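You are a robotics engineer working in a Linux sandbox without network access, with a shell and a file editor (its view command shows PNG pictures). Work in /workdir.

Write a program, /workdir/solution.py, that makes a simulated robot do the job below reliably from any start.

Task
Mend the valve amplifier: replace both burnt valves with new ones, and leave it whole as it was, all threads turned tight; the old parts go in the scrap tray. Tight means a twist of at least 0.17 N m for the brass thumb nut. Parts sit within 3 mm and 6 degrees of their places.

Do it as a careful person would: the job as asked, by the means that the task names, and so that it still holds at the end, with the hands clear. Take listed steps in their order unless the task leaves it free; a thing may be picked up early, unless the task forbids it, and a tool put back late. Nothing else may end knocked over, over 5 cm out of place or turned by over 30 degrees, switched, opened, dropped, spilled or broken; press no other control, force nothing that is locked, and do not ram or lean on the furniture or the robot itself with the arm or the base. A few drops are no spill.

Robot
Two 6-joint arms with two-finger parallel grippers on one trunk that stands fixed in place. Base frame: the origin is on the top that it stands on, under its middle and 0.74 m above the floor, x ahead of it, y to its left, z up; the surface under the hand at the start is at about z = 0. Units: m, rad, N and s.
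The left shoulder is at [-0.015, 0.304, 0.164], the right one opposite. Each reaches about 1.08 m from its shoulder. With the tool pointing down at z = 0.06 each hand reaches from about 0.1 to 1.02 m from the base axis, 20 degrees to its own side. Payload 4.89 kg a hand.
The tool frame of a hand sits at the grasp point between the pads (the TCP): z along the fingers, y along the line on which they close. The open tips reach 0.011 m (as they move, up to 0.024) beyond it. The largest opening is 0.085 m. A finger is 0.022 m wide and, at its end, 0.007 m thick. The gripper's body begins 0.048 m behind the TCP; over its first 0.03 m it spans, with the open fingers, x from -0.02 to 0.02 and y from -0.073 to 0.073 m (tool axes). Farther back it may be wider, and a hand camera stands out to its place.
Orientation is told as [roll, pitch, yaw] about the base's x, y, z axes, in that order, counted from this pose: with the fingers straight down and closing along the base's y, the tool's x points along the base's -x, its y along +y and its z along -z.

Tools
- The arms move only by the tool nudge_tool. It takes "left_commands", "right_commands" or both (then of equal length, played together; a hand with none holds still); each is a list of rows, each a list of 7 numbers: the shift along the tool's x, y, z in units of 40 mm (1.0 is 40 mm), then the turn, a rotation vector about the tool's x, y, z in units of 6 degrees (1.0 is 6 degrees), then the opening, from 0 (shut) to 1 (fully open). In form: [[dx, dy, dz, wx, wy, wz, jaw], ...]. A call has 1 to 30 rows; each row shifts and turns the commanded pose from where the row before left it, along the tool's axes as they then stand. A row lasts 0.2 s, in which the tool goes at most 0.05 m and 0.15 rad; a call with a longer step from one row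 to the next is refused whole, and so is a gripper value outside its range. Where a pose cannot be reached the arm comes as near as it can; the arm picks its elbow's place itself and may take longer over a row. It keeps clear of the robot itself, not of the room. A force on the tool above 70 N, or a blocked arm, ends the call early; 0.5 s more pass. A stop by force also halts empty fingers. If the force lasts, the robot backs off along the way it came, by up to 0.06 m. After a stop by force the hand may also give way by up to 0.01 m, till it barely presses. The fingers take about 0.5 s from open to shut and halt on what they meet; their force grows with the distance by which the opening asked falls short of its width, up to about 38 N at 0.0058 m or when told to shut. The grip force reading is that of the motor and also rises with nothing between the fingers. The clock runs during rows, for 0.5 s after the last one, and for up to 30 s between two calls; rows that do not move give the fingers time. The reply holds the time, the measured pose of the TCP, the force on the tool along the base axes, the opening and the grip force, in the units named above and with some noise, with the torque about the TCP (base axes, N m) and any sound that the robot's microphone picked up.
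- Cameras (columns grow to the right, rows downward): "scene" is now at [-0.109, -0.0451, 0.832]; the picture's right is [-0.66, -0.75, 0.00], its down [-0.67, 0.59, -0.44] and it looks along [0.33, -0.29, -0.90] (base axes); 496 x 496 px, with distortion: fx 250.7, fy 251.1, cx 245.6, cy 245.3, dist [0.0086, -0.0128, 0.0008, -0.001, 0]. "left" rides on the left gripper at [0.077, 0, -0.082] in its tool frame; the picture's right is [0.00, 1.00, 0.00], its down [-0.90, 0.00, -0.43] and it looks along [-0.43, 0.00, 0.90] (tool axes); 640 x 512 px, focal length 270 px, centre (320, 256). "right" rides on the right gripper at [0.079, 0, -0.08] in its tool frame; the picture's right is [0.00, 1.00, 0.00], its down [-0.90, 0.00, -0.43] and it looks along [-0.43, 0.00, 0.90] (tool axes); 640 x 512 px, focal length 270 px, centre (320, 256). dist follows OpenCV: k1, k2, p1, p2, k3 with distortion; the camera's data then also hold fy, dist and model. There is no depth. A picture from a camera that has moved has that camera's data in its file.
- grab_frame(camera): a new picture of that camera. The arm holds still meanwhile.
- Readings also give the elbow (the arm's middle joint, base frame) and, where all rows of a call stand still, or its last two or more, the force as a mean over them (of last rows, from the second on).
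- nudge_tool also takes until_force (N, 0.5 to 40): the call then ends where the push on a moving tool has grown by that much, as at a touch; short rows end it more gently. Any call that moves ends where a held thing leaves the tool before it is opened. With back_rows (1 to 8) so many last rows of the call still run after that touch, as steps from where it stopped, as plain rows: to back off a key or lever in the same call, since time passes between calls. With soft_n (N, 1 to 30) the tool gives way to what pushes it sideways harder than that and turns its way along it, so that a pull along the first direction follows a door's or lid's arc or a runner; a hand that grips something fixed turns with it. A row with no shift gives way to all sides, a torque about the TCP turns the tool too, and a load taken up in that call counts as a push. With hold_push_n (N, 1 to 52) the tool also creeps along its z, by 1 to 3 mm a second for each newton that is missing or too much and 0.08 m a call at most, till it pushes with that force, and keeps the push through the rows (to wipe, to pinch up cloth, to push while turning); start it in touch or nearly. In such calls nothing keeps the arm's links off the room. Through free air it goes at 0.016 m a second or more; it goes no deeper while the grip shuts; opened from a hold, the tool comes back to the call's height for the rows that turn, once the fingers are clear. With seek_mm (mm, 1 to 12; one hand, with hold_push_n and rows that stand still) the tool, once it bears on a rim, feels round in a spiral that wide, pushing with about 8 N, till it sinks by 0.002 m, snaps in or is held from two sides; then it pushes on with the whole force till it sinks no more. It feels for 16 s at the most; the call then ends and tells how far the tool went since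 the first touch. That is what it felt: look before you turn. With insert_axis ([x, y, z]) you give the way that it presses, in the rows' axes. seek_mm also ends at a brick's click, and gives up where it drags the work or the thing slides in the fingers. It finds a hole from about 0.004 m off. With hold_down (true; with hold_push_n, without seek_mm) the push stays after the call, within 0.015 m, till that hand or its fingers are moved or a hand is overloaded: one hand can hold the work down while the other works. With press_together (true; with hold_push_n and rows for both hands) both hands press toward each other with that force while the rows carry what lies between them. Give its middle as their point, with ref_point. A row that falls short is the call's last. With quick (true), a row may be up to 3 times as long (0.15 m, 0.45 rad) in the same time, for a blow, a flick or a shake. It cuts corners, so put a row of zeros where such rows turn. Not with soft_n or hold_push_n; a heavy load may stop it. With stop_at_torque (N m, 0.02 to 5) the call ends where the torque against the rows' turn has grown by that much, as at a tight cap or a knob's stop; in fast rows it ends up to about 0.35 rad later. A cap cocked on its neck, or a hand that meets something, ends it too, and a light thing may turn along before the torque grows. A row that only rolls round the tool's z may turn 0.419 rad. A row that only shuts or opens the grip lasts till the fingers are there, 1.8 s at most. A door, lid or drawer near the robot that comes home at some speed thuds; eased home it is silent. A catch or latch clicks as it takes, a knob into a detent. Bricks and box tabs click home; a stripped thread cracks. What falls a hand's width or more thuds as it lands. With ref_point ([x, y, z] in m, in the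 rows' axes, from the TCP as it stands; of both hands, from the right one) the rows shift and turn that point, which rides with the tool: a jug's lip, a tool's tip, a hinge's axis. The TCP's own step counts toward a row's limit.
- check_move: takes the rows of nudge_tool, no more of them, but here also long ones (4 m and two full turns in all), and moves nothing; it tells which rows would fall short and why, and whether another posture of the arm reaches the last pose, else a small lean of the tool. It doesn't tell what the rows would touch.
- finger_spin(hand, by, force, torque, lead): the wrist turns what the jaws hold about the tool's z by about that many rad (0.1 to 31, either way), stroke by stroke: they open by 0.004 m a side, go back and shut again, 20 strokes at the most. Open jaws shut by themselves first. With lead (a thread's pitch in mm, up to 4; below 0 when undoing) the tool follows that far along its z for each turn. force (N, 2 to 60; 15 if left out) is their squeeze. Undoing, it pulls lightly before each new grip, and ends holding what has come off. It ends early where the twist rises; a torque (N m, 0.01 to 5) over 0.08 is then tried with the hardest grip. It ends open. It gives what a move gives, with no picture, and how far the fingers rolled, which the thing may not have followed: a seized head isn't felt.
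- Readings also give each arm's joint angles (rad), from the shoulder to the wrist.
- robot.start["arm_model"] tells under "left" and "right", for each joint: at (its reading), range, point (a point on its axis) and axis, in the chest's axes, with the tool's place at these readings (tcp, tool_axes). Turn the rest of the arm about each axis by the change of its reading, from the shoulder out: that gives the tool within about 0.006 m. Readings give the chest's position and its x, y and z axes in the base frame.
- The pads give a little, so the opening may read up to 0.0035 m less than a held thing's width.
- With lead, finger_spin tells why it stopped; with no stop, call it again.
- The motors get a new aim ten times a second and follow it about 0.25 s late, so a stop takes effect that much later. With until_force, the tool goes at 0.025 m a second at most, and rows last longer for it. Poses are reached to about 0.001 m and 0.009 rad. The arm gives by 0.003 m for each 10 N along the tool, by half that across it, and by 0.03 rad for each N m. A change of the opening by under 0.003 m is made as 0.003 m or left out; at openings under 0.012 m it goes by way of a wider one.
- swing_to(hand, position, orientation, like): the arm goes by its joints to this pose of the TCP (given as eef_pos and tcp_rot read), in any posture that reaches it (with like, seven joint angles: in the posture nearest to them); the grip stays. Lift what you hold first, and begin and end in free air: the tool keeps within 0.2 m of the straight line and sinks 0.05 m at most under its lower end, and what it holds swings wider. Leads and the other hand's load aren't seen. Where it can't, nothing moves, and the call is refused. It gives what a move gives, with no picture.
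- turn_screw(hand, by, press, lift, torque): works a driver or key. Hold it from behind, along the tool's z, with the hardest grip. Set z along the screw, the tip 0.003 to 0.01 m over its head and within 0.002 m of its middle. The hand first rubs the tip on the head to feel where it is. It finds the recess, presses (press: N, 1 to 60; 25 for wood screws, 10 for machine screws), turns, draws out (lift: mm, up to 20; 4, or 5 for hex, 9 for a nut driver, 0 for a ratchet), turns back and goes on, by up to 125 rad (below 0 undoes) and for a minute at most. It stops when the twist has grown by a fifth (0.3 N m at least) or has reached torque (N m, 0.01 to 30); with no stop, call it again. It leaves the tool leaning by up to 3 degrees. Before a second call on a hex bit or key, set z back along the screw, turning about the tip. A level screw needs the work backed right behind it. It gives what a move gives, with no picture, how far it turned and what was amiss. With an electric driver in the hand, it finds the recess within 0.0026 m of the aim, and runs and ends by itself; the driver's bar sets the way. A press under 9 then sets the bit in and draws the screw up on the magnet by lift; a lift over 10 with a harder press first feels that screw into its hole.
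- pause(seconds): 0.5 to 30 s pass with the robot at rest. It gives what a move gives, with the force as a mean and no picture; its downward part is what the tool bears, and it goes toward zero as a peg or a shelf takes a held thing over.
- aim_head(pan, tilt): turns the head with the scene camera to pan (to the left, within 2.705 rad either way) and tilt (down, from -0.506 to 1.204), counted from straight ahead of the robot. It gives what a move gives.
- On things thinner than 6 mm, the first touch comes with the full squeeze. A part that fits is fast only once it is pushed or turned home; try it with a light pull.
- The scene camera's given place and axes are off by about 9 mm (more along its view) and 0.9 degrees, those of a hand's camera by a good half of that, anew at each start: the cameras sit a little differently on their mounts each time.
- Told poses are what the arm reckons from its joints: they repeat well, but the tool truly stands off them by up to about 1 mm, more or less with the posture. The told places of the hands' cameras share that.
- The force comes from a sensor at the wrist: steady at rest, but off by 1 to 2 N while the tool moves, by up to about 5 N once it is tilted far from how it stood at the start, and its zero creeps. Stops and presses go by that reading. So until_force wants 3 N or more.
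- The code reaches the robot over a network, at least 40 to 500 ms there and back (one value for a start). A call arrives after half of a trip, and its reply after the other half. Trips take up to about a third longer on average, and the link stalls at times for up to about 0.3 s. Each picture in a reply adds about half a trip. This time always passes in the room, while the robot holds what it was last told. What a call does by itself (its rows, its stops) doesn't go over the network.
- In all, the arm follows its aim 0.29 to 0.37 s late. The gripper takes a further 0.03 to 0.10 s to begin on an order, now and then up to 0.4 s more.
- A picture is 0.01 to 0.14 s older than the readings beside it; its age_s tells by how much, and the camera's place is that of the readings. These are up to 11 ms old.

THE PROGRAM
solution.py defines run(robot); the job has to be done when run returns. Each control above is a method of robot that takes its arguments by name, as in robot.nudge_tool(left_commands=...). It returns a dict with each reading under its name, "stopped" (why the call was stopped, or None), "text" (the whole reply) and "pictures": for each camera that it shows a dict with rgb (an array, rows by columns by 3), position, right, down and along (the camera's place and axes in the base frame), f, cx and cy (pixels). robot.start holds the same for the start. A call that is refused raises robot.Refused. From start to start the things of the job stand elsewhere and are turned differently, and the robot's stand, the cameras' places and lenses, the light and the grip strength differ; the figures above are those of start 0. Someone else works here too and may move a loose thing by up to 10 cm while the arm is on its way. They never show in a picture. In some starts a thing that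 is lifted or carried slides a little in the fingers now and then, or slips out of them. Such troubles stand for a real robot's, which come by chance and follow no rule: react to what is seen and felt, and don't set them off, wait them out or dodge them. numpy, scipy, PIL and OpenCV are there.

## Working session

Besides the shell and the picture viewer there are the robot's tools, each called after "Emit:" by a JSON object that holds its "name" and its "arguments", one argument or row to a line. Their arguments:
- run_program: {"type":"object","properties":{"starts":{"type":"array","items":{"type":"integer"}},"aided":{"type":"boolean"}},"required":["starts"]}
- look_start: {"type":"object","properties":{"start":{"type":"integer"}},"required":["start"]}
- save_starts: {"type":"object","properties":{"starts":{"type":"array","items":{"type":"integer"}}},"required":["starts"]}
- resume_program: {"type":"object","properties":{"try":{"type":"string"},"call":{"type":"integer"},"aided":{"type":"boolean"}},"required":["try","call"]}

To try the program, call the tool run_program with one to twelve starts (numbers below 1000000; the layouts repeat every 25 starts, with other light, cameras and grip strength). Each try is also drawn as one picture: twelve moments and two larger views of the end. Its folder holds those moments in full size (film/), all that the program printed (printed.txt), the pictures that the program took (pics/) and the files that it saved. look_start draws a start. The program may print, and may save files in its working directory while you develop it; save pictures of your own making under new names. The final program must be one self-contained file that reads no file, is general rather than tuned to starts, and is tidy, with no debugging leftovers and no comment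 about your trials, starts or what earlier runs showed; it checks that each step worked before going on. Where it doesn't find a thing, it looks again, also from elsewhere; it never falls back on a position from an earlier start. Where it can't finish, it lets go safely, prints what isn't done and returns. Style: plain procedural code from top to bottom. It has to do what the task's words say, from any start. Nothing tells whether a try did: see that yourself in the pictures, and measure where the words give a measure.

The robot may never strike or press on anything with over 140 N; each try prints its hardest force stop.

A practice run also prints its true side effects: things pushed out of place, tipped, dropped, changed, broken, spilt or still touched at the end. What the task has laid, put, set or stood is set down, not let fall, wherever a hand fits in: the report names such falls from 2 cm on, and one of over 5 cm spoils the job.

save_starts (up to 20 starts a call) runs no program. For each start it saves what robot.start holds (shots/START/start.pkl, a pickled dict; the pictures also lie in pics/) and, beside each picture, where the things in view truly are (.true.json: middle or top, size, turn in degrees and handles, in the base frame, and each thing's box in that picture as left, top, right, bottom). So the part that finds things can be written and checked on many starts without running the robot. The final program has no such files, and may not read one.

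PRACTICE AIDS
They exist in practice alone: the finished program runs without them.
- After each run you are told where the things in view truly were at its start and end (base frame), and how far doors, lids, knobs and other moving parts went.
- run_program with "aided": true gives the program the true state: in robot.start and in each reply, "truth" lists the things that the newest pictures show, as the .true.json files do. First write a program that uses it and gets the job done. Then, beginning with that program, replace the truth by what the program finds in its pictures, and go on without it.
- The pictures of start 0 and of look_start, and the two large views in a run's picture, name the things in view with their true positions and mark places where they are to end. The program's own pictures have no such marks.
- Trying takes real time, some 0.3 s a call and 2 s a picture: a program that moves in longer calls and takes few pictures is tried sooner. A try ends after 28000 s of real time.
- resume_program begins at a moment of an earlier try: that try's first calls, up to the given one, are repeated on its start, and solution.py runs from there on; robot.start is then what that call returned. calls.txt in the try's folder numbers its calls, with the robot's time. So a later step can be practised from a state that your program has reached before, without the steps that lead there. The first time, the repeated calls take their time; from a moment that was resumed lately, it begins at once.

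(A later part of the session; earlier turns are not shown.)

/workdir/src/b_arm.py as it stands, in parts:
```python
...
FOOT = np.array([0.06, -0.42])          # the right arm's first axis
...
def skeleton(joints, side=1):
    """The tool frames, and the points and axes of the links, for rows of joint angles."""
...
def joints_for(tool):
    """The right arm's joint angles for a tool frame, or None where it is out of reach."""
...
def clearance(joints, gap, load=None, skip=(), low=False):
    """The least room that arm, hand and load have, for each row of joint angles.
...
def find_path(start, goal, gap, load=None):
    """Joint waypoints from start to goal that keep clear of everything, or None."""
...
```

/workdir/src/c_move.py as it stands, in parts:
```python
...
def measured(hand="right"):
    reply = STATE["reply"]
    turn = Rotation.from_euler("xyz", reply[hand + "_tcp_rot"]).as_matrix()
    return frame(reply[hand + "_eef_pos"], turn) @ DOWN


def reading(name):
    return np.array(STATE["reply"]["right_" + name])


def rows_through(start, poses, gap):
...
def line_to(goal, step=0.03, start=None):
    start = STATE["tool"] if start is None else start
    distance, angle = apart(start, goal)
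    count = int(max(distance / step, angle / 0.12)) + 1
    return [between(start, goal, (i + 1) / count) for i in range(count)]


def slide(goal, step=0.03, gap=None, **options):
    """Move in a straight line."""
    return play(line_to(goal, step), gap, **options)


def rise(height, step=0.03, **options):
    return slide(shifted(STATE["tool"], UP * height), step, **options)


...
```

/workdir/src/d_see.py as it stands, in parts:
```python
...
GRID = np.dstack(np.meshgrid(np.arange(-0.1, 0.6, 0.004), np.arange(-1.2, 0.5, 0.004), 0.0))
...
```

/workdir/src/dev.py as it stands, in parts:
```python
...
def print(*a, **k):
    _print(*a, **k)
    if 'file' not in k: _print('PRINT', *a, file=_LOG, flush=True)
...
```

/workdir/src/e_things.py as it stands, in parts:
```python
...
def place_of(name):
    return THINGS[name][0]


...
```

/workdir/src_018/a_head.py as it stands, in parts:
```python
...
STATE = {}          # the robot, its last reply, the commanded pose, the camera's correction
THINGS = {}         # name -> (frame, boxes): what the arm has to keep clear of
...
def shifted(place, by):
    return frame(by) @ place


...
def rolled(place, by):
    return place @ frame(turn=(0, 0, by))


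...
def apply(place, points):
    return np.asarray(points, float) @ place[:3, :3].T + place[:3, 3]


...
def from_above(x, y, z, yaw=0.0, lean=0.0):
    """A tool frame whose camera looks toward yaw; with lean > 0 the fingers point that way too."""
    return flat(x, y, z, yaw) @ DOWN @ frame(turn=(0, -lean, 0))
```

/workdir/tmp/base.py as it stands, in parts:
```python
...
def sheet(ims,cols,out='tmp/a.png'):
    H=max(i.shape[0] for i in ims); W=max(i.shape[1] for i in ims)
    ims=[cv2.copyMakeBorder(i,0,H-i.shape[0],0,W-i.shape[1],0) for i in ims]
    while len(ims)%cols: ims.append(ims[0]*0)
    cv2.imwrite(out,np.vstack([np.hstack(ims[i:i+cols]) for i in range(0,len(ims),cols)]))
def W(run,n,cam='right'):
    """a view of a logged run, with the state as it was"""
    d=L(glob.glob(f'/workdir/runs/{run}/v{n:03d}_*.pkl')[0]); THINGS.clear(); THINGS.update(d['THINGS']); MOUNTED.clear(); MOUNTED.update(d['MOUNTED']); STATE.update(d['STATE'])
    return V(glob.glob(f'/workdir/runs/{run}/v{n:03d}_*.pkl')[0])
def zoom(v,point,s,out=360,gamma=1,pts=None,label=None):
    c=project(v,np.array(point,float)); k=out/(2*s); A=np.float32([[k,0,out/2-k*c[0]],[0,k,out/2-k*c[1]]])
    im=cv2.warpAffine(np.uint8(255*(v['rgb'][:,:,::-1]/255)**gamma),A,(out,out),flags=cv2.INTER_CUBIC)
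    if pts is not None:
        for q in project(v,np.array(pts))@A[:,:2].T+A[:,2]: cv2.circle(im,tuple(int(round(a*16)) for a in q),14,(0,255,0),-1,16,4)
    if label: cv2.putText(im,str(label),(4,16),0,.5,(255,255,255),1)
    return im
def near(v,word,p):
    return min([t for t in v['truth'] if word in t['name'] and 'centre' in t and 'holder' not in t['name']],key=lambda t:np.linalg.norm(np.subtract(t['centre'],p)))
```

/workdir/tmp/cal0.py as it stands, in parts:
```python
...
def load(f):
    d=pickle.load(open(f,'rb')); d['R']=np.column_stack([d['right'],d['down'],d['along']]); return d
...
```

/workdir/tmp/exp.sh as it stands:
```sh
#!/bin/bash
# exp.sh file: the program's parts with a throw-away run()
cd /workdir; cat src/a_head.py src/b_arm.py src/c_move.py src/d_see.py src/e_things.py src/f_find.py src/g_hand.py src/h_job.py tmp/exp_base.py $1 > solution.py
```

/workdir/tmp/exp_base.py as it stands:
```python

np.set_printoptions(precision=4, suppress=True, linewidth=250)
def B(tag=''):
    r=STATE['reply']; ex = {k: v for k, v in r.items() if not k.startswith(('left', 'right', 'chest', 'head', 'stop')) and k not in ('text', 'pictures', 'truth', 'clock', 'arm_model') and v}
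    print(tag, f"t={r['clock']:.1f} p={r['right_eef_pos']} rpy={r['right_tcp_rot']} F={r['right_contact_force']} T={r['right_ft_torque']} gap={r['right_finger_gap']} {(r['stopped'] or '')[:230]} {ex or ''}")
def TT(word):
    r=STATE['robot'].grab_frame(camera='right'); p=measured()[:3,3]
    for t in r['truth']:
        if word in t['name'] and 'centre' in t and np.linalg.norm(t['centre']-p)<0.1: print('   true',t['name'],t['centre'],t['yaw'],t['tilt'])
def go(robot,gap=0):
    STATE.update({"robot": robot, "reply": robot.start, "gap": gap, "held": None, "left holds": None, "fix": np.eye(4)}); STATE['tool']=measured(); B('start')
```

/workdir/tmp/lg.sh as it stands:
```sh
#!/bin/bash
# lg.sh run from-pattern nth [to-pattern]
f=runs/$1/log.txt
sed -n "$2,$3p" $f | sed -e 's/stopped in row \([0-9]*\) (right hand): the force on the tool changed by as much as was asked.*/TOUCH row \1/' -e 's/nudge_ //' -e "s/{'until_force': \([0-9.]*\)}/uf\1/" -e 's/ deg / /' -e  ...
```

Emit:
{"name": "run_program", "arguments": {
  "starts": [1,6,9,8],
  "aided": true
}}

```text
start 1: the program ran to its end; ended at 929 s after 262 calls; force stops 0; side effects: none; picture: runs/024_start1/film.png
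truly, at the start (base frame, m): valve amplifier middle [0.223, -0.65, 0.086], turned -85.0 degrees; valve cage middle [0.195, -0.652, 0.117], turned -85.0 degrees; valve middle [0.303, -0.885, 0.015], turned 90.0 degrees; valve middle [0.406, -0.836, 0.015], turned -50.0 degrees; brass thumb nut middle [0.189, -0.574, 0.165], turned -85.0 degrees; brass thumb nut middle [0.201, -0.73, 0.165], turned -85.0 degrees; scrap tray top [0.225, -0.337, 0.004], turned -58.0 degrees; tape machine leaflet middle [0.648, 0.16, 0.218], turned -90.0 degrees; valve holder middle [0.296, -0.83, 0.011], turned -90.0 degrees; white mini plug middle [0.321, -0.945, 0.006], turned 90.0 degrees; white mini plug middle [0.321, -0.985, 0.006], turned 90.0 degrees; blue mini plug middle [0.321, -1.025, 0.006], turned 90.0 degrees; empty gold reel middle [0.468, -0.102, 0.013], turned -90.0 degrees; tape machine middle [0.381, 0.16, 0.063], turned -90.0 degrees; blue mini plug middle [0.321, -1.065, 0.006], turned 90.0 degrees; guide roller middle [0.361, -0.05, 0.009], turned -90.0 degrees
truly, at the end (base frame, m): valve amplifier middle [0.222, -0.649, 0.086], turned -85.0 degrees; valve retainer bar middle [0.379, -0.562, 0.006], turned -105.0 degrees; valve cage middle [0.081, -0.762, 0.062], turned -75.0 degrees; valve middle [0.321, -0.927, 0.015], turned -74.0 degrees; valve middle [0.195, -0.652, 0.099], turned -85.0 degrees; valve middle [0.191, -0.608, 0.099], turned 95.0 degrees; burnt valve middle [0.25, -0.313, 0.019], turned 58.0 degrees; burnt valve middle [0.195, -0.344, 0.019], turned 60.0 degrees; scrap tray top [0.224, -0.336, 0.004], turned -58.0 degrees; white mini plug middle [0.322, -0.949, 0.006], turned 92.0 degrees; white mini plug middle [0.321, -0.985, 0.006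], turned 90.0 degrees; valve holder middle [0.298, -0.831, 0.011], turned -87.0 degrees; white synth lead middle [0.44, -0.965, 0.002]; blue mini plug middle [0.321, -1.025, 0.006], turned 90.0 degrees; blue mini plug middle [0.321, -1.065, 0.006], turned 90.0 degrees; blue synth lead middle [0.44, -1.045, 0.002]
scrap: a move through the air fell short (None)
scrap: a move through the air fell short (None)
plug_in: the spare 1 has slipped out of the fingers
plug_in: the fingers did not get round the spare 1
plug_in: the fingers did not get round the spare 1
plug_in: the fingers did not get round the spare 1
Stopped: plug_in failed again and again. Not done: swap valves, close amplifier, slide amplifier back

start 6: the program ran to its end; ended at 1519 s after 372 calls; force stops 0; side effects: none; picture: runs/024_start6/film.png
truly, at the start (base frame, m): valve amplifier middle [0.216, -0.193, 0.086], turned -97.0 degrees; valve cage middle [0.189, -0.19, 0.117], turned -97.0 degrees; valve middle [0.402, -0.283, 0.015], turned -178.0 degrees; valve middle [0.28, -0.393, 0.015], turned 59.0 degrees; brass thumb nut middle [0.198, -0.112, 0.165], turned -97.0 degrees; brass thumb nut middle [0.179, -0.267, 0.165], turned -97.0 degrees; burnt valve middle [0.194, -0.146, 0.099], turned -97.0 degrees; scrap tray top [0.275, 0.039, 0.004], turned -76.0 degrees; amplifier leaflet middle [0.585, -0.225, 0.233], turned -90.0 degrees
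truly, at the end (base frame, m): valve amplifier middle [0.215, -0.193, 0.086], turned -97.0 degrees; valve cage middle [0.187, -0.191, 0.117], turned -97.0 degrees; valve middle [0.193, -0.147, 0.099], turned -97.0 degrees; valve middle [0.183, -0.234, 0.099], turned -97.0 degrees; brass thumb nut middle [0.196, -0.113, 0.165], turned -107.0 degrees; brass thumb nut middle [0.178, -0.268, 0.165], turned 24.0 degrees; burnt valve middle [0.312, 0.056, 0.019], turned 31.0 degrees; burnt valve middle [0.25, 0.029, 0.019], turned -17.0 degrees; scrap tray top [0.275, 0.04, 0.004], turned -75.0 degrees; valve holder middle [0.296, -0.48, 0.011], turned -90.0 degrees; amplifier leaflet middle [0.586, -0.225, 0.233], turned -90.0 degrees; scrap tray middle [0.275, 0.04, 0.016], turned -75.0 degrees
tighten_nut: the jaws did not close on the nut 1
The amplifier is mended.

start 9: the program ran to its end; ended at 1547 s after 381 calls; force stops 0; side effects: none; picture: runs/024_start9/film.png
truly, at the start (base frame, m): valve amplifier middle [0.222, -0.21, 0.086], turned -105.0 degrees; valve cage middle [0.195, -0.203, 0.117], turned -105.0 degrees; valve middle [0.42, -0.343, 0.015], turned 77.0 degrees; valve middle [0.423, -0.285, 0.015], turned 58.0 degrees; brass thumb nut middle [0.216, -0.127, 0.165], turned -105.0 degrees; brass thumb nut middle [0.174, -0.278, 0.165], turned -105.0 degrees; burnt valve middle [0.207, -0.16, 0.099], turned -105.0 degrees; scrap tray top [0.393, 0.058, 0.004], turned -115.0 degrees; amplifier leaflet middle [0.585, -0.175, 0.233], turned -90.0 degrees; valve holder middle [0.296, -0.43, 0.011], turned -90.0 degrees; scrap tray middle [0.393, 0.058, 0.016], turned -115.0 degrees; white mini plug middle [0.321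, -0.545, 0.006], turned 90.0 degrees
truly, at the end (base frame, m): valve amplifier middle [0.221, -0.21, 0.086], turned -105.0 degrees; valve cage middle [0.194, -0.203, 0.117], turned -105.0 degrees; valve middle [0.183, -0.245, 0.099], turned -105.0 degrees; valve middle [0.206, -0.16, 0.099], turned -105.0 degrees; brass thumb nut middle [0.215, -0.128, 0.165], turned -137.0 degrees; brass thumb nut middle [0.174, -0.278, 0.166], turned -88.0 degrees; burnt valve middle [0.374, 0.068, 0.019], turned -7.0 degrees; burnt valve middle [0.424, 0.036, 0.019], turned 11.0 degrees; scrap tray top [0.393, 0.058, 0.004], turned -114.0 degrees; valve holder middle [0.296, -0.43, 0.011], turned -90.0 degrees; white mini plug middle [0.321, -0.545, 0.006], turned 90.0 degrees; white mini plug middle [0.321, -0.585, 0.006], turned 90.0 degrees; amplifier leaflet middle [0.585, -0.175, 0.233], turned -90.0 degrees; blue mini plug middle [0.321, -0.625, 0.006], turned 90.0 degrees
undo_nut: the nut 1 did not come off (the arm has no room for the strokes)
undo_nut: the nut 1 did not come off (the arm has no room for the strokes)
tighten_nut: the nut 1 did not get tight (the arm has no room for the strokes)
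tighten_nut: the nut 1 did not get tight (the arm has no room for the strokes)
tighten_nut: the nut 1 did not get tight (the arm has no room for the strokes)
tighten_nut: the nut 1 did not get tight (the arm has no room for the strokes)
Stopped: tighten_nut failed again and again. Not done: close amplifier, slide amplifier back

start 8: the program ran to its end; ended at 1457 s after 383 calls; force stops 0; side effects: none; picture: runs/024_start8/film.png
truly, at the start (base frame, m): valve amplifier middle [0.213, -0.218, 0.086], turned -65.0 degrees; valve cage middle [0.188, -0.229, 0.117], turned -65.0 degrees; valve middle [0.249, -0.484, 0.015], turned 83.0 degrees; valve middle [0.422, -0.176, 0.015], turned 83.0 degrees; brass thumb nut middle [0.155, -0.158, 0.165], turned -65.0 degrees; brass thumb nut middle [0.221, -0.3, 0.165], turned -65.0 degrees; scrap tray top [0.369, 0.06, 0.004], turned -77.0 degrees; amplifier leaflet middle [0.585, -0.175, 0.233], turned -90.0 degrees; scrap tray middle [0.369, 0.06, 0.016], turned -77.0 degrees
truly, at the end (base frame, m): valve amplifier middle [0.218, -0.2, 0.086], turned -69.0 degrees; valve cage middle [0.192, -0.21, 0.117], turned -69.0 degrees; valve middle [0.207, -0.251, 0.099], turned 111.0 degrees; valve middle [0.176, -0.169, 0.099], turned -69.0 degrees; brass thumb nut middle [0.164, -0.138, 0.165], turned -33.0 degrees; brass thumb nut middle [0.22, -0.283, 0.165], turned 83.0 degrees; burnt valve middle [0.332, 0.048, 0.019], turned 38.0 degrees; burnt valve middle [0.394, 0.055, 0.019], turned 12.0 degrees; scrap tray top [0.369, 0.059, 0.004], turned -76.0 degrees; amplifier leaflet middle [0.587, -0.175, 0.233], turned -90.0 degrees; valve holder middle [0.26, -0.427, 0.011],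 turned -75.0 degrees; scrap tray middle [0.369, 0.059, 0.016], turned -76.0 degrees; white mini plug middle [0.321, -0.545, 0.006], turned 90.0 degrees; white mini plug middle [0.321, -0.585, 0.006], turned 90.0 degrees; white synth lead middle [0.439, -0.565, 0.002]; blue mini plug middle [0.321, -0.625, 0.006], turned 90.0 degrees
plug_in: the fingers did not get round the spare 0
The amplifier is mended.
```

```bash
cd /workdir; grep -n "PRINT\|RECOVER" runs/024_start1/log.txt | cut -c1-120; n=$(grep -n "PRINT" runs/024_start1/log.txt | head -1 | cut -d: -f1); tmp/lg.sh 024_start1 $((n-6)) $((n+16)) 220; n=$(grep -n "PRINT plug_in: the spare 1 has" runs/024_start1/log.txt | head -1 | cut -d: -f1); tmp/lg.sh 024_start1 $((n-14)) $((n+40)) 250
```

```text
206:PRINT scrap: a move through the air fell short (None)
207:== RECOVER
210:PRINT scrap: a move through the air fell short (None)
211:== RECOVER
315:PRINT plug_in: the spare 1 has slipped out of the fingers
316:== RECOVER
366:PRINT plug_in: the fingers did not get round the spare 1
367:== RECOVER
411:PRINT plug_in: the fingers did not get round the spare 1
412:== RECOVER
453:PRINT plug_in: the fingers did not get round the spare 1
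454:PRINT Stopped: plug_in failed again and again. Not done: swap valves, close amplifier, slide amplifier back
125 scrap/take/close_in/reach_in/slide 1 t=630.5 r p=[0.199, -0.6942, 0.1896] rpy=[0.0, -0.002, -1.754] F=[-0.3, 0.0, -1.4] gap=0.0444 
126 scrap/take/close_in/reach_in/slide 13 uf6 t=634.1 r p=[0.1984, -0.6953, 0.1285] rpy=[0.002, -0.002, -1.754] F=[-0.8, -0.1, -0.6] gap=0.0444 
127 scrap/take/set_jaws 1 t=636.0 r p=[0.1982, -0.6953, 0.1289] rpy=[0.0, -0.004, -1.754] F=[-1.8, -0.6, 0.4] gap=0.0272 
128 scrap/take/rise/slide 7 t=638.3 r p=[0.1981, -0.6951, 0.1489] rpy=[0.002, -0.004, -1.754] F=[-1.0, -0.1, -1.8] gap=0.0272 {'heard': 'pop'}
129 scrap/take/rise/slide 9 t=641.1 r p=[0.1983, -0.6941, 0.2543] rpy=[0.002, -0.002, -1.754] F=[-0.9, -0.3, -1.6] gap=0.0272 
130 scrap/approach/bring_to_tray/carry/travel 19 t=646.0 r p=[0.221, -0.3704, 0.0982] rpy=[-0.023, 1.023, -0.796] F=[-0.1, -2.4, -4.4] gap=0.0272 
PRINT scrap: a move through the air fell short (None)
== RECOVER
131 recover/recover/rise/slide 5 t=647.2 r p=[0.221, -0.3703, 0.0981] rpy=[-0.019, 1.025, -0.792] F=[-0.1, -2.2, -4.1] gap=0.0272 
132 scrap/approach/bring_to_tray/carry/travel 2 t=648.7 r p=[0.2108, -0.3589, 0.0463] rpy=[0.0, 1.075, -0.764] F=[-1.6, -0.1, 0.6] gap=0.0272 
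PRINT scrap: a move through the air fell short (None)
== RECOVER
133 recover/recover/rise/slide 5 t=650.6 r p=[0.2114, -0.3591, 0.089] rpy=[0.0, 1.075, -0.764] F=[-1.6, -1.1, 0.3] gap=0.0272 
134 scrap/approach/bring_to_tray/carry/travel 1 t=652.0 r p=[0.2115, -0.3592, 0.0889] rpy=[0.0, 1.075, -0.764] F=[-1.6, -0.7, 0.1] gap=0.0272 
136 scrap/approach/look PICTURE v026
 matches tray []
 fit scrap/approach/locate/measure share 0.82 n 34 [-0.3 -0. 0. ] [0. 0. 0.4] at [ 0.2249 -0.3367 0. ] -58.0
137 scrap/slide 1 t=655.2 r p=[0.2118, -0.3604, 0.0889] rpy=[0.0, 1.066, -0.751] F=[-1.6, -1.0, -0.8] gap=0.0272 
138 scrap/lower/rise/slide 7 uf6 t=657.5 r p=[0.2115, -0.3604, 0.0554] rpy=[0.0, 1.067, -0.749] F=[-1.5, -0.5, 0.4] gap=0.0272 
139 scrap/lower/rise/slide 16 uf4 t=661.1 r p=[0.2114, -0.3603, 0.0458] rpy=[0.0, 1.069, -0.749] F=[-2.5, 0.1, 1.6] gap=0.0272 TOUCH row 14
140 scrap/release/set_jaws 1 t=662.4 r p=[0.2114, -0.3603, 0.0457] rpy=[0.0, 1.069, -0.749] F=[-2.1, 0.1, 0.4] gap=0.044 
141 scrap/release/slide 6 t=664.5 r p=[0.253, -0.3985, 0.0766] rpy=[0.0, 1.069, -0.749] F=[-0.9, -0.4, -0.1] gap=0.0444 
197 plug_in/take/close_in/approach/look PICTURE v033
 matches spare 1 [(0.71, [0.266, -0.892])]
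 fit plug_in/take/close_in/approach/locate/measure share 0.55 n 86 [-0. 4.3 -3.6] [6.2 0. 0. ] at [ 0.2614 -0.8881 0.0177] -171.3
 fit plug_in/take/close_in/approach/locate/measure share 0.56 n 86 [0. 0.4 0.5] [ 3. -0. 0.] at [ 0.2614 -0.8881 0.0175] -174.0
 fit plug_in/take/close_in/approach/locate/measure share 0.43 n 84 [ 0. -9.5 5.9] [-8.9 0. 0. ] at [ 0.3493 -0.8694 0.0173] 8.7
 matches holder [(0.92, [0.297, -0.827]), (0.75, [0.307, -0.853]), (0.67, [0.28, -0.858])]
 fit plug_in/take/close_in/locate/measure share 0.99 n 86 [0.6 0.1 0. ] [ 0. 0. -0.1] at [ 0.2968 -0.8301 0. ] -90.0
 fit plug_in/take/close_in/locate/measure share 0.99 n 86 [ 2.8 -0.3 0. ] [0. 0. 0.4] at [ 0.2968 -0.8301 0. ] -90.0
 fit plug_in/take/close_in/locate/measure share 0.59 n 58 [-2. 1.8 0. ] [ 0. 0. -0.7] at [ 0.283 -0.8581 0. ] -142.5
198 plug_in/take/close_in/reach_in/slide 1 t=810.5 r p=[0.3142, -0.8978, 0.0871] rpy=[0.215, 0.002, 0.749] F=[-1.3, -0.4, -0.5] gap=0.0721 
199 plug_in/take/close_in/reach_in/slide 12 uf6 t=813.8 r p=[0.3058, -0.8898, 0.0325] rpy=[0.215, 0.003, 0.74] F=[-2.0, -1.3, -0.2] gap=0.0721 
200 plug_in/take/set_jaws 1 t=815.4 r p=[0.3059, -0.8903, 0.036] rpy=[0.221, 0.005, 0.74] F=[-3.3, 1.4, 9.9] gap=0.0276 
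201 plug_in/take/rise/slide 7 t=817.7 r p=[0.306, -0.8898, 0.0519] rpy=[0.218, 0.004, 0.74] F=[-0.6, -0.8, -1.4] gap=0.0276 
202 plug_in/take/rise/slide 4 t=819.3 r p=[0.3062, -0.8893, 0.0922] rpy=[0.216, 0.004, 0.74] F=[-0.8, 0.1, -1.0] gap=0.0 stopped in row 4 (right hand): the held thing left the tool; the commanded pose is now the measured one 
PRINT plug_in: the spare 1 has slipped out of the fingers
== RECOVER
203 recover/recover/rise/slide 5 t=821.4 r p=[0.3058, -0.8892, 0.1424] rpy=[0.216, 0.004, 0.74] F=[-1.8, 0.0, -0.9] gap=0.0 
204 recover/recover/find_fallen/views_around_thing/views_of/travel 16 t=825.5 r p=[0.3149, -0.9074, 0.2156] rpy=[0.0, 0.0, -1.091] F=[-1.2, 0.3, -0.9] gap=0.0 
206 recover/recover/find_fallen/views_around_thing/views_of/look PICTURE v034
 matches amplifier []
 fit recover/recover/find_fallen/locate/measure share 0.30 n 9 [-3. -1.4 0. ] [0. 0. 1.] at [ 0.1932 -0.6486 0. ] -84.5
 matches spare 1 [(0.82, [0.281, -0.94]), (0.65, [0.33, -1.04]), (0.63, [0.32, -0.917])]
 fit recover/recover/find_fallen/locate/measure share 0.87 n 84 [ 0. -2.7 -0.4] [-2.8 -0. -0. ] at [ 0.2814 -0.9426 0.0174] -163.6
 fit recover/recover/find_fallen/locate/measure share 0.56 n 84 [ 0. -10.3 0.4] [-13.5 0. -0. ] at [ 0.366 -0.9041 0.0174] 16.4
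 fit recover/recover/find_fallen/locate/measure share 0.44 n 75 [-0. -0.6 9.5] [ 3.9 -0. -0. ] at [ 0.3285 -1.0304 0.017 ] -78.8
207 plug_in/take/close_in/approach/hover_at/travel 12 t=832.1 r p=[0.3475, -0.92, 0.0917] rpy=[0.004, 0.148, 0.338] F=[-0.8, -1.3, -1.0] gap=0.04 
209 plug_in/take/close_in/approach/look PICTURE v035
 matches spare 1 [(0.81, [0.283, -0.947]), (0.57, [0.324, -0.915])]
 fit plug_in/take/close_in/approach/locate/measure share 0.71 n 86 [ 0. -0.7 1.1] [-1.2 -0. 0. ] at [ 0.2827 -0.9429 0.0174] -163.6
 fit plug_in/take/close_in/approach/locate/measure share 0.72 n 86 [0. 3.6 1.5] [ 5.7 -0. 0. ] at [ 0.2827 -0.9429 0.0174] -153.9
 fit plug_in/take/close_in/approach/locate/measure share 0.33 n 84 [ 0. -3.6 1.9] [-5.1 -0. -0. ] at [ 0.3623 -0.9039 0.0173] 26.1
 matches holder [(0.93, [0.297, -0.829])]
 fit plug_in/take/close_in/locate/measure share 1.00 n 81 [2.4 1.7 0. ] [0. 0. 1.5] at [ 0.2983 -0.8309 0. ] -87.1
 fit plug_in/take/close_in/locate/measure share 1.00 n 81 [0.7 1.5 0. ] [0. 0. 2.8] at [ 0.2983 -0.8309 0. ] -87.2
210 plug_in/take/close_in/reach_in/slide 1 t=836.2 r p=[0.3467, -0.9188, 0.0872] rpy=[-0.007, 0.152, 0.356] F=[-0.9, 0.4, -1.6] gap=0.04 
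211 plug_in/take/close_in/reach_in/slide 13 uf6 t=839.9 r p=[0.3388, -0.9213, 0.0319] rpy=[-0.008, 0.154, 0.354] F=[-1.0, -0.9, 0.8] gap=0.04 TOUCH row 13
212 plug_in/take/close_in/slide 3 t=841.5 r p=[0.3482, -0.9185, 0.0916] rpy=[0.004, 0.148, 0.358] F=[-0.9, -0.9, -1.8] gap=0.04 
213 plug_in/take/close_in/approach/hover_at/travel 1 t=842.7 r p=[0.3482, -0.9184, 0.0913] rpy=[-0.004, 0.145, 0.356] F=[-1.0, -0.4, -0.7] gap=0.04 
215 plug_in/take/close_in/approach/look PICTURE v036
 matches spare 1 [(0.74, [0.284, -0.946])]
 fit plug_in/take/close_in/approach/locate/measure share 0.63 n 86 [0. 1.4 0.2] [ 0.3 -0. -0. ] at [ 0.2824 -0.9416 0.0173] -153.9
 fit plug_in/take/close_in/approach/locate/measure share 0.64 n 86 [0. 4.6 0.5] [6.3 0. 0. ] at [ 0.2824 -0.9416 0.0173] -153.6
 fit plug_in/take/close_in/approach/locate/measure share 0.40 n 84 [ 0. -3.8 2.9] [-4.8 0. -0. ] at [ 0.3622 -0.9028 0.0172] 26.4
 matches holder [(0.94, [0.297, -0.827])]
 fit plug_in/take/close_in/locate/measure share 1.00 n 81 [3.7 1. 0. ] [ 0. 0. -0.4] at [ 0.2981 -0.8305 0. ] -87.1
 fit plug_in/take/close_in/locate/measure share 1.00 n 81 [-0.3 -0.1 0. ] [0. 0. 0.] at [ 0.2981 -0.8305 0. ] -87.1
216 plug_in/take/close_in/reach_in/slide 1 t=846.6 r p=[0.3464, -0.9181, 0.0873] rpy=[-0.007, 0.152, 0.346] F=[-0.6, -0.5, -1.2] gap=0.04 
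217 plug_in/take/close_in/reach_in/slide 13 uf6 t=850.2 r p=[0.3388, -0.9214, 0.032] rpy=[-0.009, 0.154, 0.347] F=[-0.4, -0.4, 0.0] gap=0.04 TOUCH row 13
218 plug_in/take/close_in/slide 3 t=851.8 r p=[0.3479, -0.917, 0.0922] rpy=[-0.005, 0.145, 0.356] F=[-1.2, -0.1, -1.8] gap=0.04 
219 plug_in/take/close_in/approach/hover_at/travel 1 t=853.0 r p=[0.3479, -0.9172, 0.092] rpy=[-0.005, 0.145, 0.356] F=[-1.1, 0.1, -1.9] gap=0.04 
221 plug_in/take/close_in/approach/look PICTURE v037
```

View /workdir/tmp/a.png

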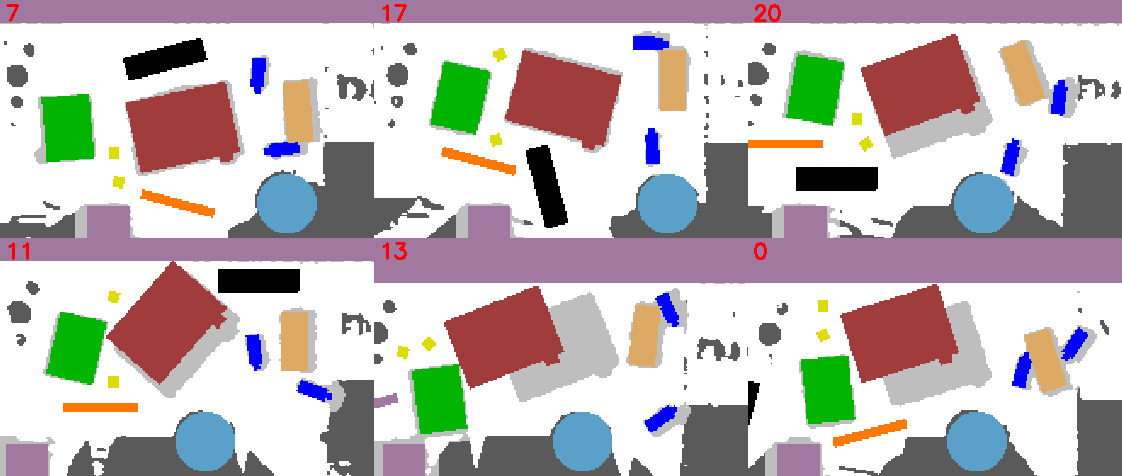

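```bash
cd /workdir && python3 - <<'EOF'
exec(open('/workdir/tmp/base.py').read())
ims=[]
for n in (33,34,35,37):
    v=W('024_start1',n); p=place_of('spare 1'); c=apply(p,(0,0,.041))
    t=near(v,'valve',c); print(n,t, c, np.degrees(np.arctan2(p[1,2],p[0,2])))
    ims.append(zoom(v,t['centre'],150,out=500,pts=apply(p,np.linspace((0,0,0),(0,0,.082),5))))
sheet(ims,2)
EOF
```

```text
33 {'name': 'valve', 'centre': [0.303, -0.885, 0.015], 'size': [0.032, 0.032, 0.082], 'yaw': 90.0, 'tilt': 93, 'foot_top_z': [-0.009, 0.039]} [ 0.3016 -0.8845  0.0157] 5.575013708817414
34 {'name': 'valve', 'centre': [0.321, -0.928, 0.015], 'size': [0.032, 0.032, 0.082], 'yaw': -73.0, 'tilt': 93, 'foot_top_z': [-0.009, 0.04]} [ 0.3062 -0.8893  0.0155] 2.533261740407438
35 {'name': 'valve', 'centre': [0.321, -0.928, 0.015], 'size': [0.032, 0.032, 0.082], 'yaw': -73.0, 'tilt': 93, 'foot_top_z': [-0.009, 0.04]} [ 0.3201 -0.9291  0.0156] 19.171957427346964
37 {'name': 'valve', 'centre': [0.321, -0.927, 0.015], 'size': [0.032, 0.032, 0.082], 'yaw': -73.0, 'tilt': 93, 'foot_top_z': [-0.01, 0.04]} [ 0.3209 -0.9275  0.0155] 20.113513637790472
```

View /workdir/tmp/a.png

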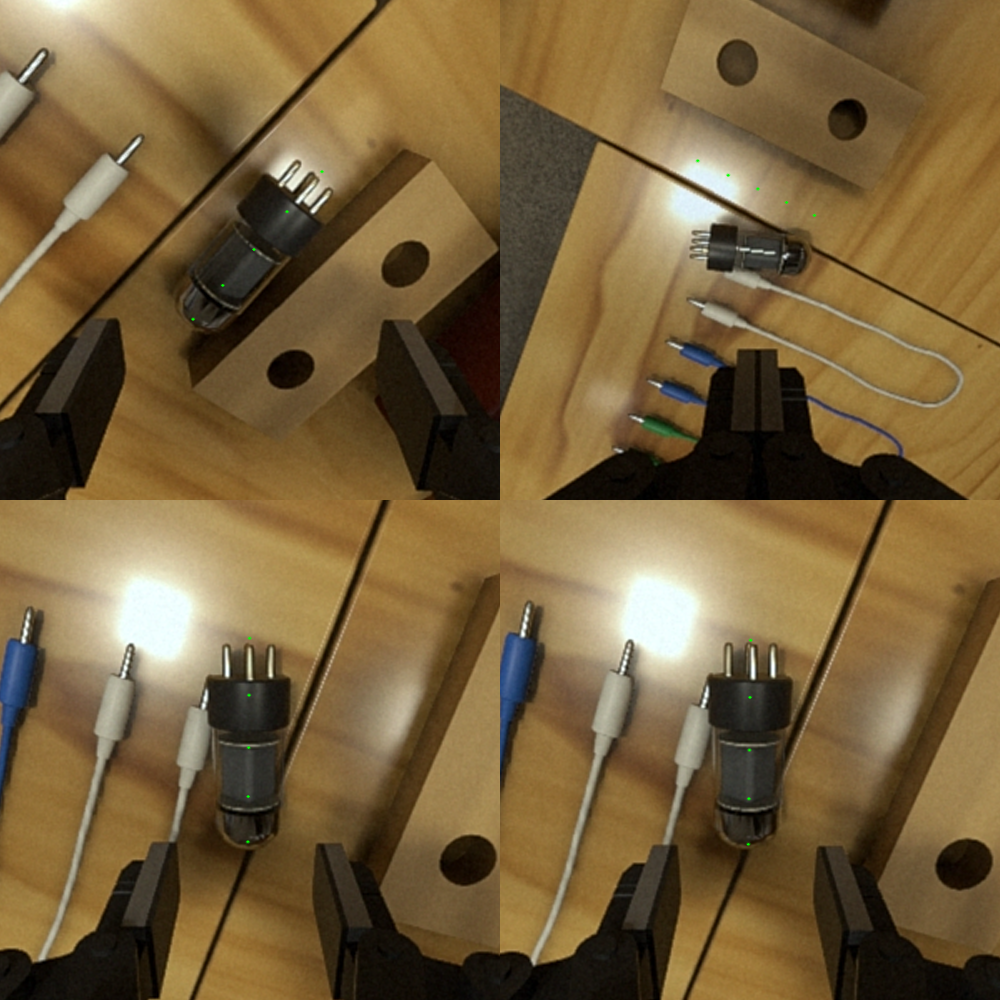

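```bash
cd /workdir && ls runs/024_start1 | grep -v "^[vsa][0-9]" ; grep -n "^ *13[0-4]\b" runs/024_start1/calls.txt | cut -c1-400; n=$(grep -n "== undo_nut ('nut 1'" runs/024_start9/log.txt | head -1 | cut -d: -f1); tmp/lg.sh 024_start9 $n $((n+34)) 250 | grep -v "matches\| fit "; n=$(grep -n "== tighten_nut ('nut 1'" runs/024_start9/log.txt | head -1 | cut -d: -f1); tmp/lg.sh 024_start9 $((n+10)) $((n+110)) 250 | grep "spin\|PRINT"; python3 - <<'EOF'
import pickle
for n in (26,):
    d=pickle.load(open(f'/workdir/runs/024_start1/v{n:03d}_right.pkl','rb')); print(d['read']['right_joint angles'])
EOF
```

```text
calls.txt
film
film.png
log.txt
pics
printed.txt
solution.py
130:130 646.0 s nudge_tool
131:131 647.2 s nudge_tool
132:132 648.7 s nudge_tool
133:133 650.6 s nudge_tool
134:134 652.0 s nudge_tool
== undo_nut ('nut 1',) cpu 19
62 undo_nut/unscrew/close_in/approach/hover_at/travel 11 t=304.5 r p=[0.1744, -0.2773, 0.2496] rpy=[-0.004, -0.004, 0.253] F=[0.8, -1.0, -0.3] gap=0.0407 
64 undo_nut/unscrew/close_in/approach/look PICTURE v017
65 undo_nut/unscrew/close_in/reach_in/slide 1 t=307.0 r p=[0.1731, -0.2783, 0.2447] rpy=[-0.004, -0.002, 0.253] F=[0.6, -0.9, 0.0] gap=0.0407 
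66 undo_nut/unscrew/close_in/reach_in/slide 12 uf6 t=310.1 r p=[0.1733, -0.2779, 0.1853] rpy=[0.005, -0.004, 0.262] F=[0.0, -1.7, 0.5] gap=0.0407 
67 undo_nut/unscrew/spin finger 0 {'hand': 'right', 'by': -31.0, 'lead': -1.0} t=365.8 r p=[0.1742, -0.2779, 0.1865] rpy=[-0.005, -0.005, 2.634] F=[0.9, -0.4, -0.2] gap=0.0243 the arm has no room for the strokes {'fingers rolled': -3.613, 'strokes': 
68 undo_nut/unscrew/set_jaws 1 t=366.9 r p=[0.1742, -0.2778, 0.1865] rpy=[-0.005, -0.005, 2.635] F=[1.2, -1.4, 0.0] gap=0.041 
69 undo_nut/unscrew/rise/slide 3 t=368.2 r p=[0.1749, -0.2782, 0.2515] rpy=[-0.005, -0.004, 2.635] F=[0.4, -1.8, 0.0] gap=0.041 
PRINT undo_nut: the nut 1 did not come off (the arm has no room for the strokes)
== RECOVER
70 undo_nut/unscrew/close_in/approach/hover_at/travel 21 t=373.1 r p=[0.1745, -0.2784, 0.2517] rpy=[0.0, -0.003, 0.255] F=[0.9, -1.5, 0.1] gap=0.041 
72 undo_nut/unscrew/close_in/approach/look PICTURE v018
73 undo_nut/unscrew/close_in/reach_in/slide 1 t=375.6 r p=[0.1747, -0.2774, 0.2466] rpy=[0.003, 0.005, 0.256] F=[0.4, -1.9, -0.1] gap=0.041 
74 undo_nut/unscrew/close_in/reach_in/slide 13 uf6 t=378.9 r p=[0.1744, -0.278, 0.1853] rpy=[0.0, -0.002, 0.256] F=[0.3, -1.3, 0.4] gap=0.041 
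75 undo_nut/unscrew/spin finger 0 {'hand': 'right', 'by': -31.0, 'lead': -1.0} t=440.8 r p=[0.1741, -0.278, 0.1874] rpy=[0.004, 0.0, 3.103] F=[0.9, -1.7, -0.2] gap=0.0376 {'fingers rolled': -8.727, 'strokes': 6}
76 undo_nut/unscrew/spin finger 0 {'hand': 'right', 'by': -31.0, 'lead': -1.0} t=514.6 r p=[0.1737, -0.2781, 0.1898] rpy=[-0.01, 0.002, 2.74] F=[0.5, -0.7, -0.4] gap=0.0376 {'fingers rolled': -15.359, 'strokes': 6}
77 undo_nut/unscrew/spin finger 0 {'hand': 'right', 'by': -31.0, 'lead': -1.0} t=563.2 r p=[0.1738, -0.2781, 0.1901] rpy=[-0.005, -0.004, 2.798] F=[0.2, -0.6, -0.2] gap=0.0239 the arm has no room for the strokes {'fingers rolled': -1.868, 'strokes': 
78 undo_nut/unscrew/set_jaws 1 t=564.3 r p=[0.1738, -0.2781, 0.19] rpy=[-0.005, -0.003, 2.796] F=[0.2, -0.5, -0.6] gap=0.041 
79 undo_nut/unscrew/rise/slide 3 t=565.6 r p=[0.1731, -0.2777, 0.2553] rpy=[-0.007, -0.004, 2.796] F=[-0.8, -1.8, -0.5] gap=0.041 
PRINT undo_nut: the nut 1 did not come off (the arm has no room for the strokes)
== RECOVER
80 undo_nut/unscrew/close_in/approach/hover_at/travel 22 t=570.7 r p=[0.1747, -0.2786, 0.251] rpy=[0.0, -0.005, 0.256] F=[-0.2, -1.5, -0.5] gap=0.041 
82 undo_nut/unscrew/close_in/approach/look PICTURE v019
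348 tighten_nut/spin finger 0 {'hand': 'right', 'by': 31.0, 'lead': 1.0, 'torque': 0.25} t=1314.4 r p=[0.1735, -0.2782, 0.1899] rpy=[-0.007, -0.009, -2.532] F=[0.2, -1.5, 0.7] gap=0.0361 {'fingers rolled': 18.5, 'strokes': 7}
355 tighten_nut/spin finger 0 {'hand': 'right', 'by': 31.0, 'lead': 1.0, 'torque': 0.25} t=1361.6 r p=[0.1736, -0.2781, 0.1895] rpy=[-0.005, 0.005, -2.611] F=[1.0, -1.1, -0.5] gap=0.0247 the arm has no room for the strokes {'fingers rolled': 1.431, '
PRINT tighten_nut: the nut 1 did not get tight (the arm has no room for the strokes)
363 tighten_nut/spin finger 0 {'hand': 'right', 'by': 31.0, 'lead': 1.0, 'torque': 0.25} t=1422.0 r p=[0.1738, -0.2778, 0.1856] rpy=[-0.002, 0.009, -2.689] F=[0.9, -1.2, 0.0] gap=0.0247 the arm has no room for the strokes {'fingers rolled': 4.206, 's
PRINT tighten_nut: the nut 1 did not get tight (the arm has no room for the strokes)
371 tighten_nut/spin finger 0 {'hand': 'right', 'by': 31.0, 'lead': 1.0, 'torque': 0.25} t=1482.8 r p=[0.1737, -0.2781, 0.1861] rpy=[0.002, 0.002, -2.845] F=[0.7, -2.2, 0.5] gap=0.0243 the arm has no room for the strokes {'fingers rolled': 4.747, 'st
PRINT tighten_nut: the nut 1 did not get tight (the arm has no room for the strokes)
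379 tighten_nut/spin finger 0 {'hand': 'right', 'by': 31.0, 'lead': 1.0, 'torque': 0.25} t=1543.9 r p=[0.1737, -0.2779, 0.1861] rpy=[-0.002, 0.0, -2.565] F=[0.8, -0.9, -0.4] gap=0.0247 the arm has no room for the strokes {'fingers rolled': 4.136, 'st
PRINT tighten_nut: the nut 1 did not get tight (the arm has no room for the strokes)
PRINT Stopped: tighten_nut failed again and again. Not done: close amplifier, slide amplifier back
[-0.714, -0.038, 0.0, 2.468, 1.354, 1.525, 0.024]
```

```bash
cd /workdir && cat > tmp/e6.py <<'EOF'
def run(robot):
    go(robot); print(robot.start['text'][:900]); print(reading('joint angles'))
    T=measured()
    for by in ((0,0,0.05),(0,0,0.01),(-0.0095,0.011,-0.009),(0.02,0,0),(0,-0.02,0)):
        r=robot.check_move(right_commands=rows_through(T,line_to(shifted(T,by),0.012),0)); print(by,{k:v for k,v in r.items() if not k.startswith(('left','right_','chest','head'))})
EOF
tmp/exp.sh tmp/e6.py; cat > tmp/t34.py <<'EOF'
exec(open('/workdir/tmp/base.py').read())
W('024_start9',17); STATE['clutter']=np.ones(GRID.shape[:2],np.float32); THINGS.clear()
for yaw in np.arange(-3.1,3.2,0.3):
    q=joints_for(from_above(.174,-.278,.186,yaw)); print(round(yaw,1), None if q is None else (q.round(2), clearance(q,0.04).round(3)))
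EOF
python3 tmp/t34.py
```

```text
-3.1 None
-2.8 (array([ 0.07, -1.04,  2.49,  1.45,  1.57,  2.87]), array([0.032]))
-2.5 (array([ 0.07, -1.04,  2.49,  1.45,  1.57,  2.57]), array([0.025]))
-2.2 (array([ 0.07, -1.04,  2.49,  1.45,  1.57,  2.27]), array([0.017]))
-1.9 (array([ 0.07, -1.04,  2.49,  1.45,  1.57,  1.97]), array([0.011]))
-1.6 (array([ 0.07, -1.04,  2.49,  1.45,  1.57,  1.67]), array([0.011]))
-1.3 (array([ 0.07, -1.04,  2.49,  1.45,  1.57,  1.37]), array([0.012]))
-1.0 (array([ 0.07, -1.04,  2.49,  1.45,  1.57,  1.07]), array([0.017]))
-0.7 (array([ 0.07, -1.04,  2.49,  1.45,  1.57,  0.77]), array([0.022]))
-0.4 (array([ 0.07, -1.04,  2.49,  1.45,  1.57,  0.47]), array([0.028]))
-0.1 (array([ 0.07, -1.04,  2.49,  1.45,  1.57,  0.17]), array([0.027]))
0.2 (array([ 0.07, -1.04,  2.49,  1.45,  1.57, -0.13]), array([0.027]))
0.5 (array([ 0.07, -1.04,  2.49,  1.45,  1.57, -0.43]), array([0.028]))
0.8 (array([ 0.07, -1.04,  2.49,  1.45,  1.57, -0.73]), array([0.021]))
1.1 (array([ 0.07, -1.04,  2.49,  1.45,  1.57, -1.03]), array([0.013]))
1.4 (array([ 0.07, -1.04,  2.49,  1.45,  1.57, -1.33]), array([0.01]))
1.7 (array([ 0.07, -1.04,  2.49,  1.45,  1.57, -1.63]), array([0.011]))
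2.0 (array([ 0.07, -1.04,  2.49,  1.45,  1.57, -1.93]), array([0.012]))
2.3 (array([ 0.07, -1.04,  2.49,  1.45,  1.57, -2.23]), array([0.016]))
2.6 (array([ 0.07, -1.04,  2.49,  1.45,  1.57, -2.53]), array([0.023]))
2.9 (array([ 0.07, -1.04,  2.49,  1.45,  1.57, -2.83]), array([0.033]))
3.2 None
```

Emit:
{"name": "resume_program", "arguments": {
  "try": "024_start1",
  "call": 130
}}

```text
start 1: the program ran to its end; ended at 648 s after 5 calls; force stops 0; side effects: amp burnt is still touched; picture: runs/025_start1/film.png
truly, at the start (base frame, m): valve amplifier middle [0.223, -0.65, 0.086], turned -85.0 degrees; valve cage middle [0.195, -0.652, 0.117], turned -85.0 degrees; valve middle [0.303, -0.885, 0.015], turned 90.0 degrees; valve middle [0.406, -0.836, 0.015], turned -50.0 degrees; brass thumb nut middle [0.189, -0.574, 0.165], turned -85.0 degrees; brass thumb nut middle [0.201, -0.73, 0.165], turned -85.0 degrees; scrap tray top [0.225, -0.337, 0.004], turned -58.0 degrees; tape machine leaflet middle [0.648, 0.16, 0.218], turned -90.0 degrees; valve holder middle [0.296, -0.83, 0.011], turned -90.0 degrees; white mini plug middle [0.321, -0.945, 0.006], turned 90.0 degrees; white mini plug middle [0.321, -0.985, 0.006], turned 90.0 degrees; blue mini plug middle [0.321, -1.025, 0.006], turned 90.0 degrees; empty gold reel middle [0.468, -0.102, 0.013], turned -90.0 degrees; tape machine middle [0.381, 0.16, 0.063], turned -90.0 degrees; blue mini plug middle [0.321, -1.065, 0.006], turned 90.0 degrees; guide roller middle [0.361, -0.05, 0.009], turned -90.0 degrees
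truly, at the end (base frame, m): valve amplifier middle [0.222, -0.649, 0.086], turned -85.0 degrees; valve cage middle [0.081, -0.762, 0.062], turned -75.0 degrees; valve middle [0.195, -0.652, 0.099], turned -85.0 degrees; burnt valve middle [0.25, -0.314, 0.019], turned 58.0 degrees; burnt valve middle [0.203, -0.353, 0.083], turned -18.0 degrees; scrap tray middle [0.224, -0.336, 0.016], turned -58.0 degrees; tape machine knob middle [0.301, -0.185, 0.009], turned -90.0 degrees; roller cap middle [0.246, -0.17, 0.006], turned -90.0 degrees; reel platter middle [0.361, -0.185, 0.006], turned -90.0 degrees; tape machine knob middle [0.421, -0.215, 0.009], turned -90.0 degrees; roller cap middle [0.246, -0.11, 0.006], turned -90.0 degrees; pinch roller middle [0.301, -0.115, 0.009], turned -90.0 degrees; reel nut middle [0.361, -0.115, 0.007], turned -90.0 degrees; roller cap middle [0.246, -0.05, 0.006], turned -90.0 degrees; capstan sleeve middle [0.301, -0.05, 0.009], turned -90.0 degrees; guide roller middle [0.361, -0.05, 0.009], turned -90.0 degrees
0982]
right_tcp_rot: [-0.023, 1.023, -0.796]
right_contact_force: [-0.1, -2.4, -4.4]
right_ft_torque: [-0.15, -0.36, -0.19]
right_finger_gap: 0.0272
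right_grip_force: 32.9
right_joint angles: [-0.723, -0.08, 0.0, 2.44, 1.337, 1.531, 0.038]
right_elbow: [0.0389, -0.392, 0.588]
right hand out of reach, approached as far as the arm can: row 18 (row 18: the arm would meet the robot's body; short by 0.007 m and 0.017 rad)
right joints allow a turn about the tool's z of: [0.0, -0.175]
the right upper arm leant on something, up to 5 N
chest position: [0.0, -0.000
[-0.723 -0.08   0.     2.44   1.337  1.531  0.038]
(0, 0, 0.05) {'stopped': None, 'text': "right hand would fall short: row 1, 2, 3, 4, 5 (row 1: the arm would meet the robot's body; short by 0.01 m and 0.0 rad; no clear posture reaches the last pose from here; it does with the tool turned by [-0.087, 0.105, 0.227] rad about the base axes)", 'right hand would fall short': "row 1, 2, 3, 4, 5 (row 1: the arm would meet the robot's body; short by 0.01 m and 0.0 rad; no clear posture reaches the last pose from here; it does with the tool turned by [-0.087, 0.105, 0.227] rad about the base axes)", 'pictures': {}}
(0, 0, 0.01) {'stopped': None, 'text': "right hand would fall short: row 1 (row 1: the arm would meet the robot's body; short by 0.01 m and 0.0 rad; no clear posture reaches the last pose from here; it does with the tool turned by [-0.087, 0.105, 0.227] rad about the base axes)", 'right hand would fall short': "row 1 (row 1: the arm would meet the robot's body; short by 0.01 m and 0.0 rad; no clear posture reaches the last pose from here; it does with the tool turned by [-0.087, 0.105, 0.227] rad about the base axes)", 'pictures': {}}
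(-0.0095, 0.011, -0.009) {'stopped': None, 'text': "right hand would fall short: row 1, 2 (row 1: the arm would meet the robot's body; short by 0.006 m and 0.0 rad; no clear posture reaches the last pose from here; it does with the tool turned by [-0.087, 0.105, 0.227] rad about the base axes)", 'right hand would fall short': "row 1, 2 (row 1: the arm would meet the robot's body; short by 0.006 m and 0.0 rad; no clear posture reaches the last pose from here; it does with the tool turned by [-0.087, 0.105, 0.227] rad about the base axes)", 'pictures': {}}
(0.02, 0, 0) {'stopped': None, 'text': 'every row is in reach', 'every row is in reach': '', 'pictures': {}}
(0, -0.02, 0) {'stopped': None, 'text': 'every row is in reach', 'every row is in reach': '', 'pictures': {}}
```

```bash
cd /workdir && grep "spin finger" runs/024_start9/log.txt | sed 's/.*rpy/rpy/' | cut -c1-200 | sed -n '4,12p'; cat > tmp/e7.py <<'EOF'
def run(robot):
    import pickle
    go(robot,0.04); print([l for l in robot.start['text'].split('\n') if 'allow' in l or 'leant' in l])
    T=measured()
    for gap in (0.025,0.033,0.04):
      for sg in (1,-1):
        r=robot.check_move(right_commands=rows_through(T,[rolled(T,sg*.1*(i+1)) for i in range(29)],gap)); print(gap,sg,r['text'][:200])
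    rise(0.1); travel0=from_above(.3,-.3,.3,0); slide(travel0); T=measured()
    rng=np.random.default_rng(0); STATE['clutter']=np.ones(GRID.shape[:2],np.float32); out=[]
    while len(out)<260:
        a=rng.uniform(-1.2,1.2); r=rng.uniform(.15,.33)
        G=from_above(FOOT[0]+r*np.cos(a),FOOT[1]+r*np.sin(a),rng.uniform(.03,.25),rng.uniform(-3.14,3.14),rng.choice([0,0,rng.uniform(-1.2,1.2)]))
        q=joints_for(G)
        if q is None: continue
        c=clearance(q,0.04,low=True)[0]
        if not -0.012<c<0.035: continue
        path=find_path(joints_for(T),q,0.04) if c>0.004 else [joints_for(T),q]
        if path is None or len(path)>2: continue
        fr=skeleton(np.linspace(path[0],q,31)[1:])[0]
        try: t=robot.check_move(right_commands=rows_through(T,list(fr),0.04))['text']
        except robot.Refused as e: continue
        out.append((np.linspace(path[0],q,31)[1:],t))
    pickle.dump(out,open('chk.pkl','wb'))
EOF
tmp/exp.sh tmp/e7.py
```

```text
rpy=[-0.005, -0.005, 2.634] F=[0.9, -0.4, -0.2] gap=0.0243 the arm has no room for the strokes {'fingers rolled': -3.613, 'strokes': 8}
rpy=[0.004, 0.0, 3.103] F=[0.9, -1.7, -0.2] gap=0.0376  {'fingers rolled': -8.727, 'strokes': 6}
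rpy=[-0.01, 0.002, 2.74] F=[0.5, -0.7, -0.4] gap=0.0376  {'fingers rolled': -15.359, 'strokes': 6}
rpy=[-0.005, -0.004, 2.798] F=[0.2, -0.6, -0.2] gap=0.0239 the arm has no room for the strokes {'fingers rolled': -1.868, 'strokes': 7}
rpy=[0.002, 0.003, 2.693] F=[0.2, -1.5, -1.9] gap=0.0243 it has come off its thread and is still held {'fingers rolled': -8.727, 'strokes': 4}
rpy=[0.002, -0.012, -2.009] F=[0.0, -1.4, 0.4] gap=0.0376  {'fingers rolled': 18.5, 'strokes': 7}
rpy=[0.007, 0.005, -2.009] F=[0.6, -1.0, 0.9] gap=0.0376  {'fingers rolled': 15.708, 'strokes': 6}
rpy=[-0.002, -0.007, 0.49] F=[0.5, -1.7, 0.1] gap=0.0372 the twist at the wrist rose to the torque asked for {'fingers rolled': 3.543, 'strokes': 4}
rpy=[-0.007, -0.009, -2.532] F=[0.2, -1.5, 0.7] gap=0.0361  {'fingers rolled': 18.5, 'strokes': 7}
```

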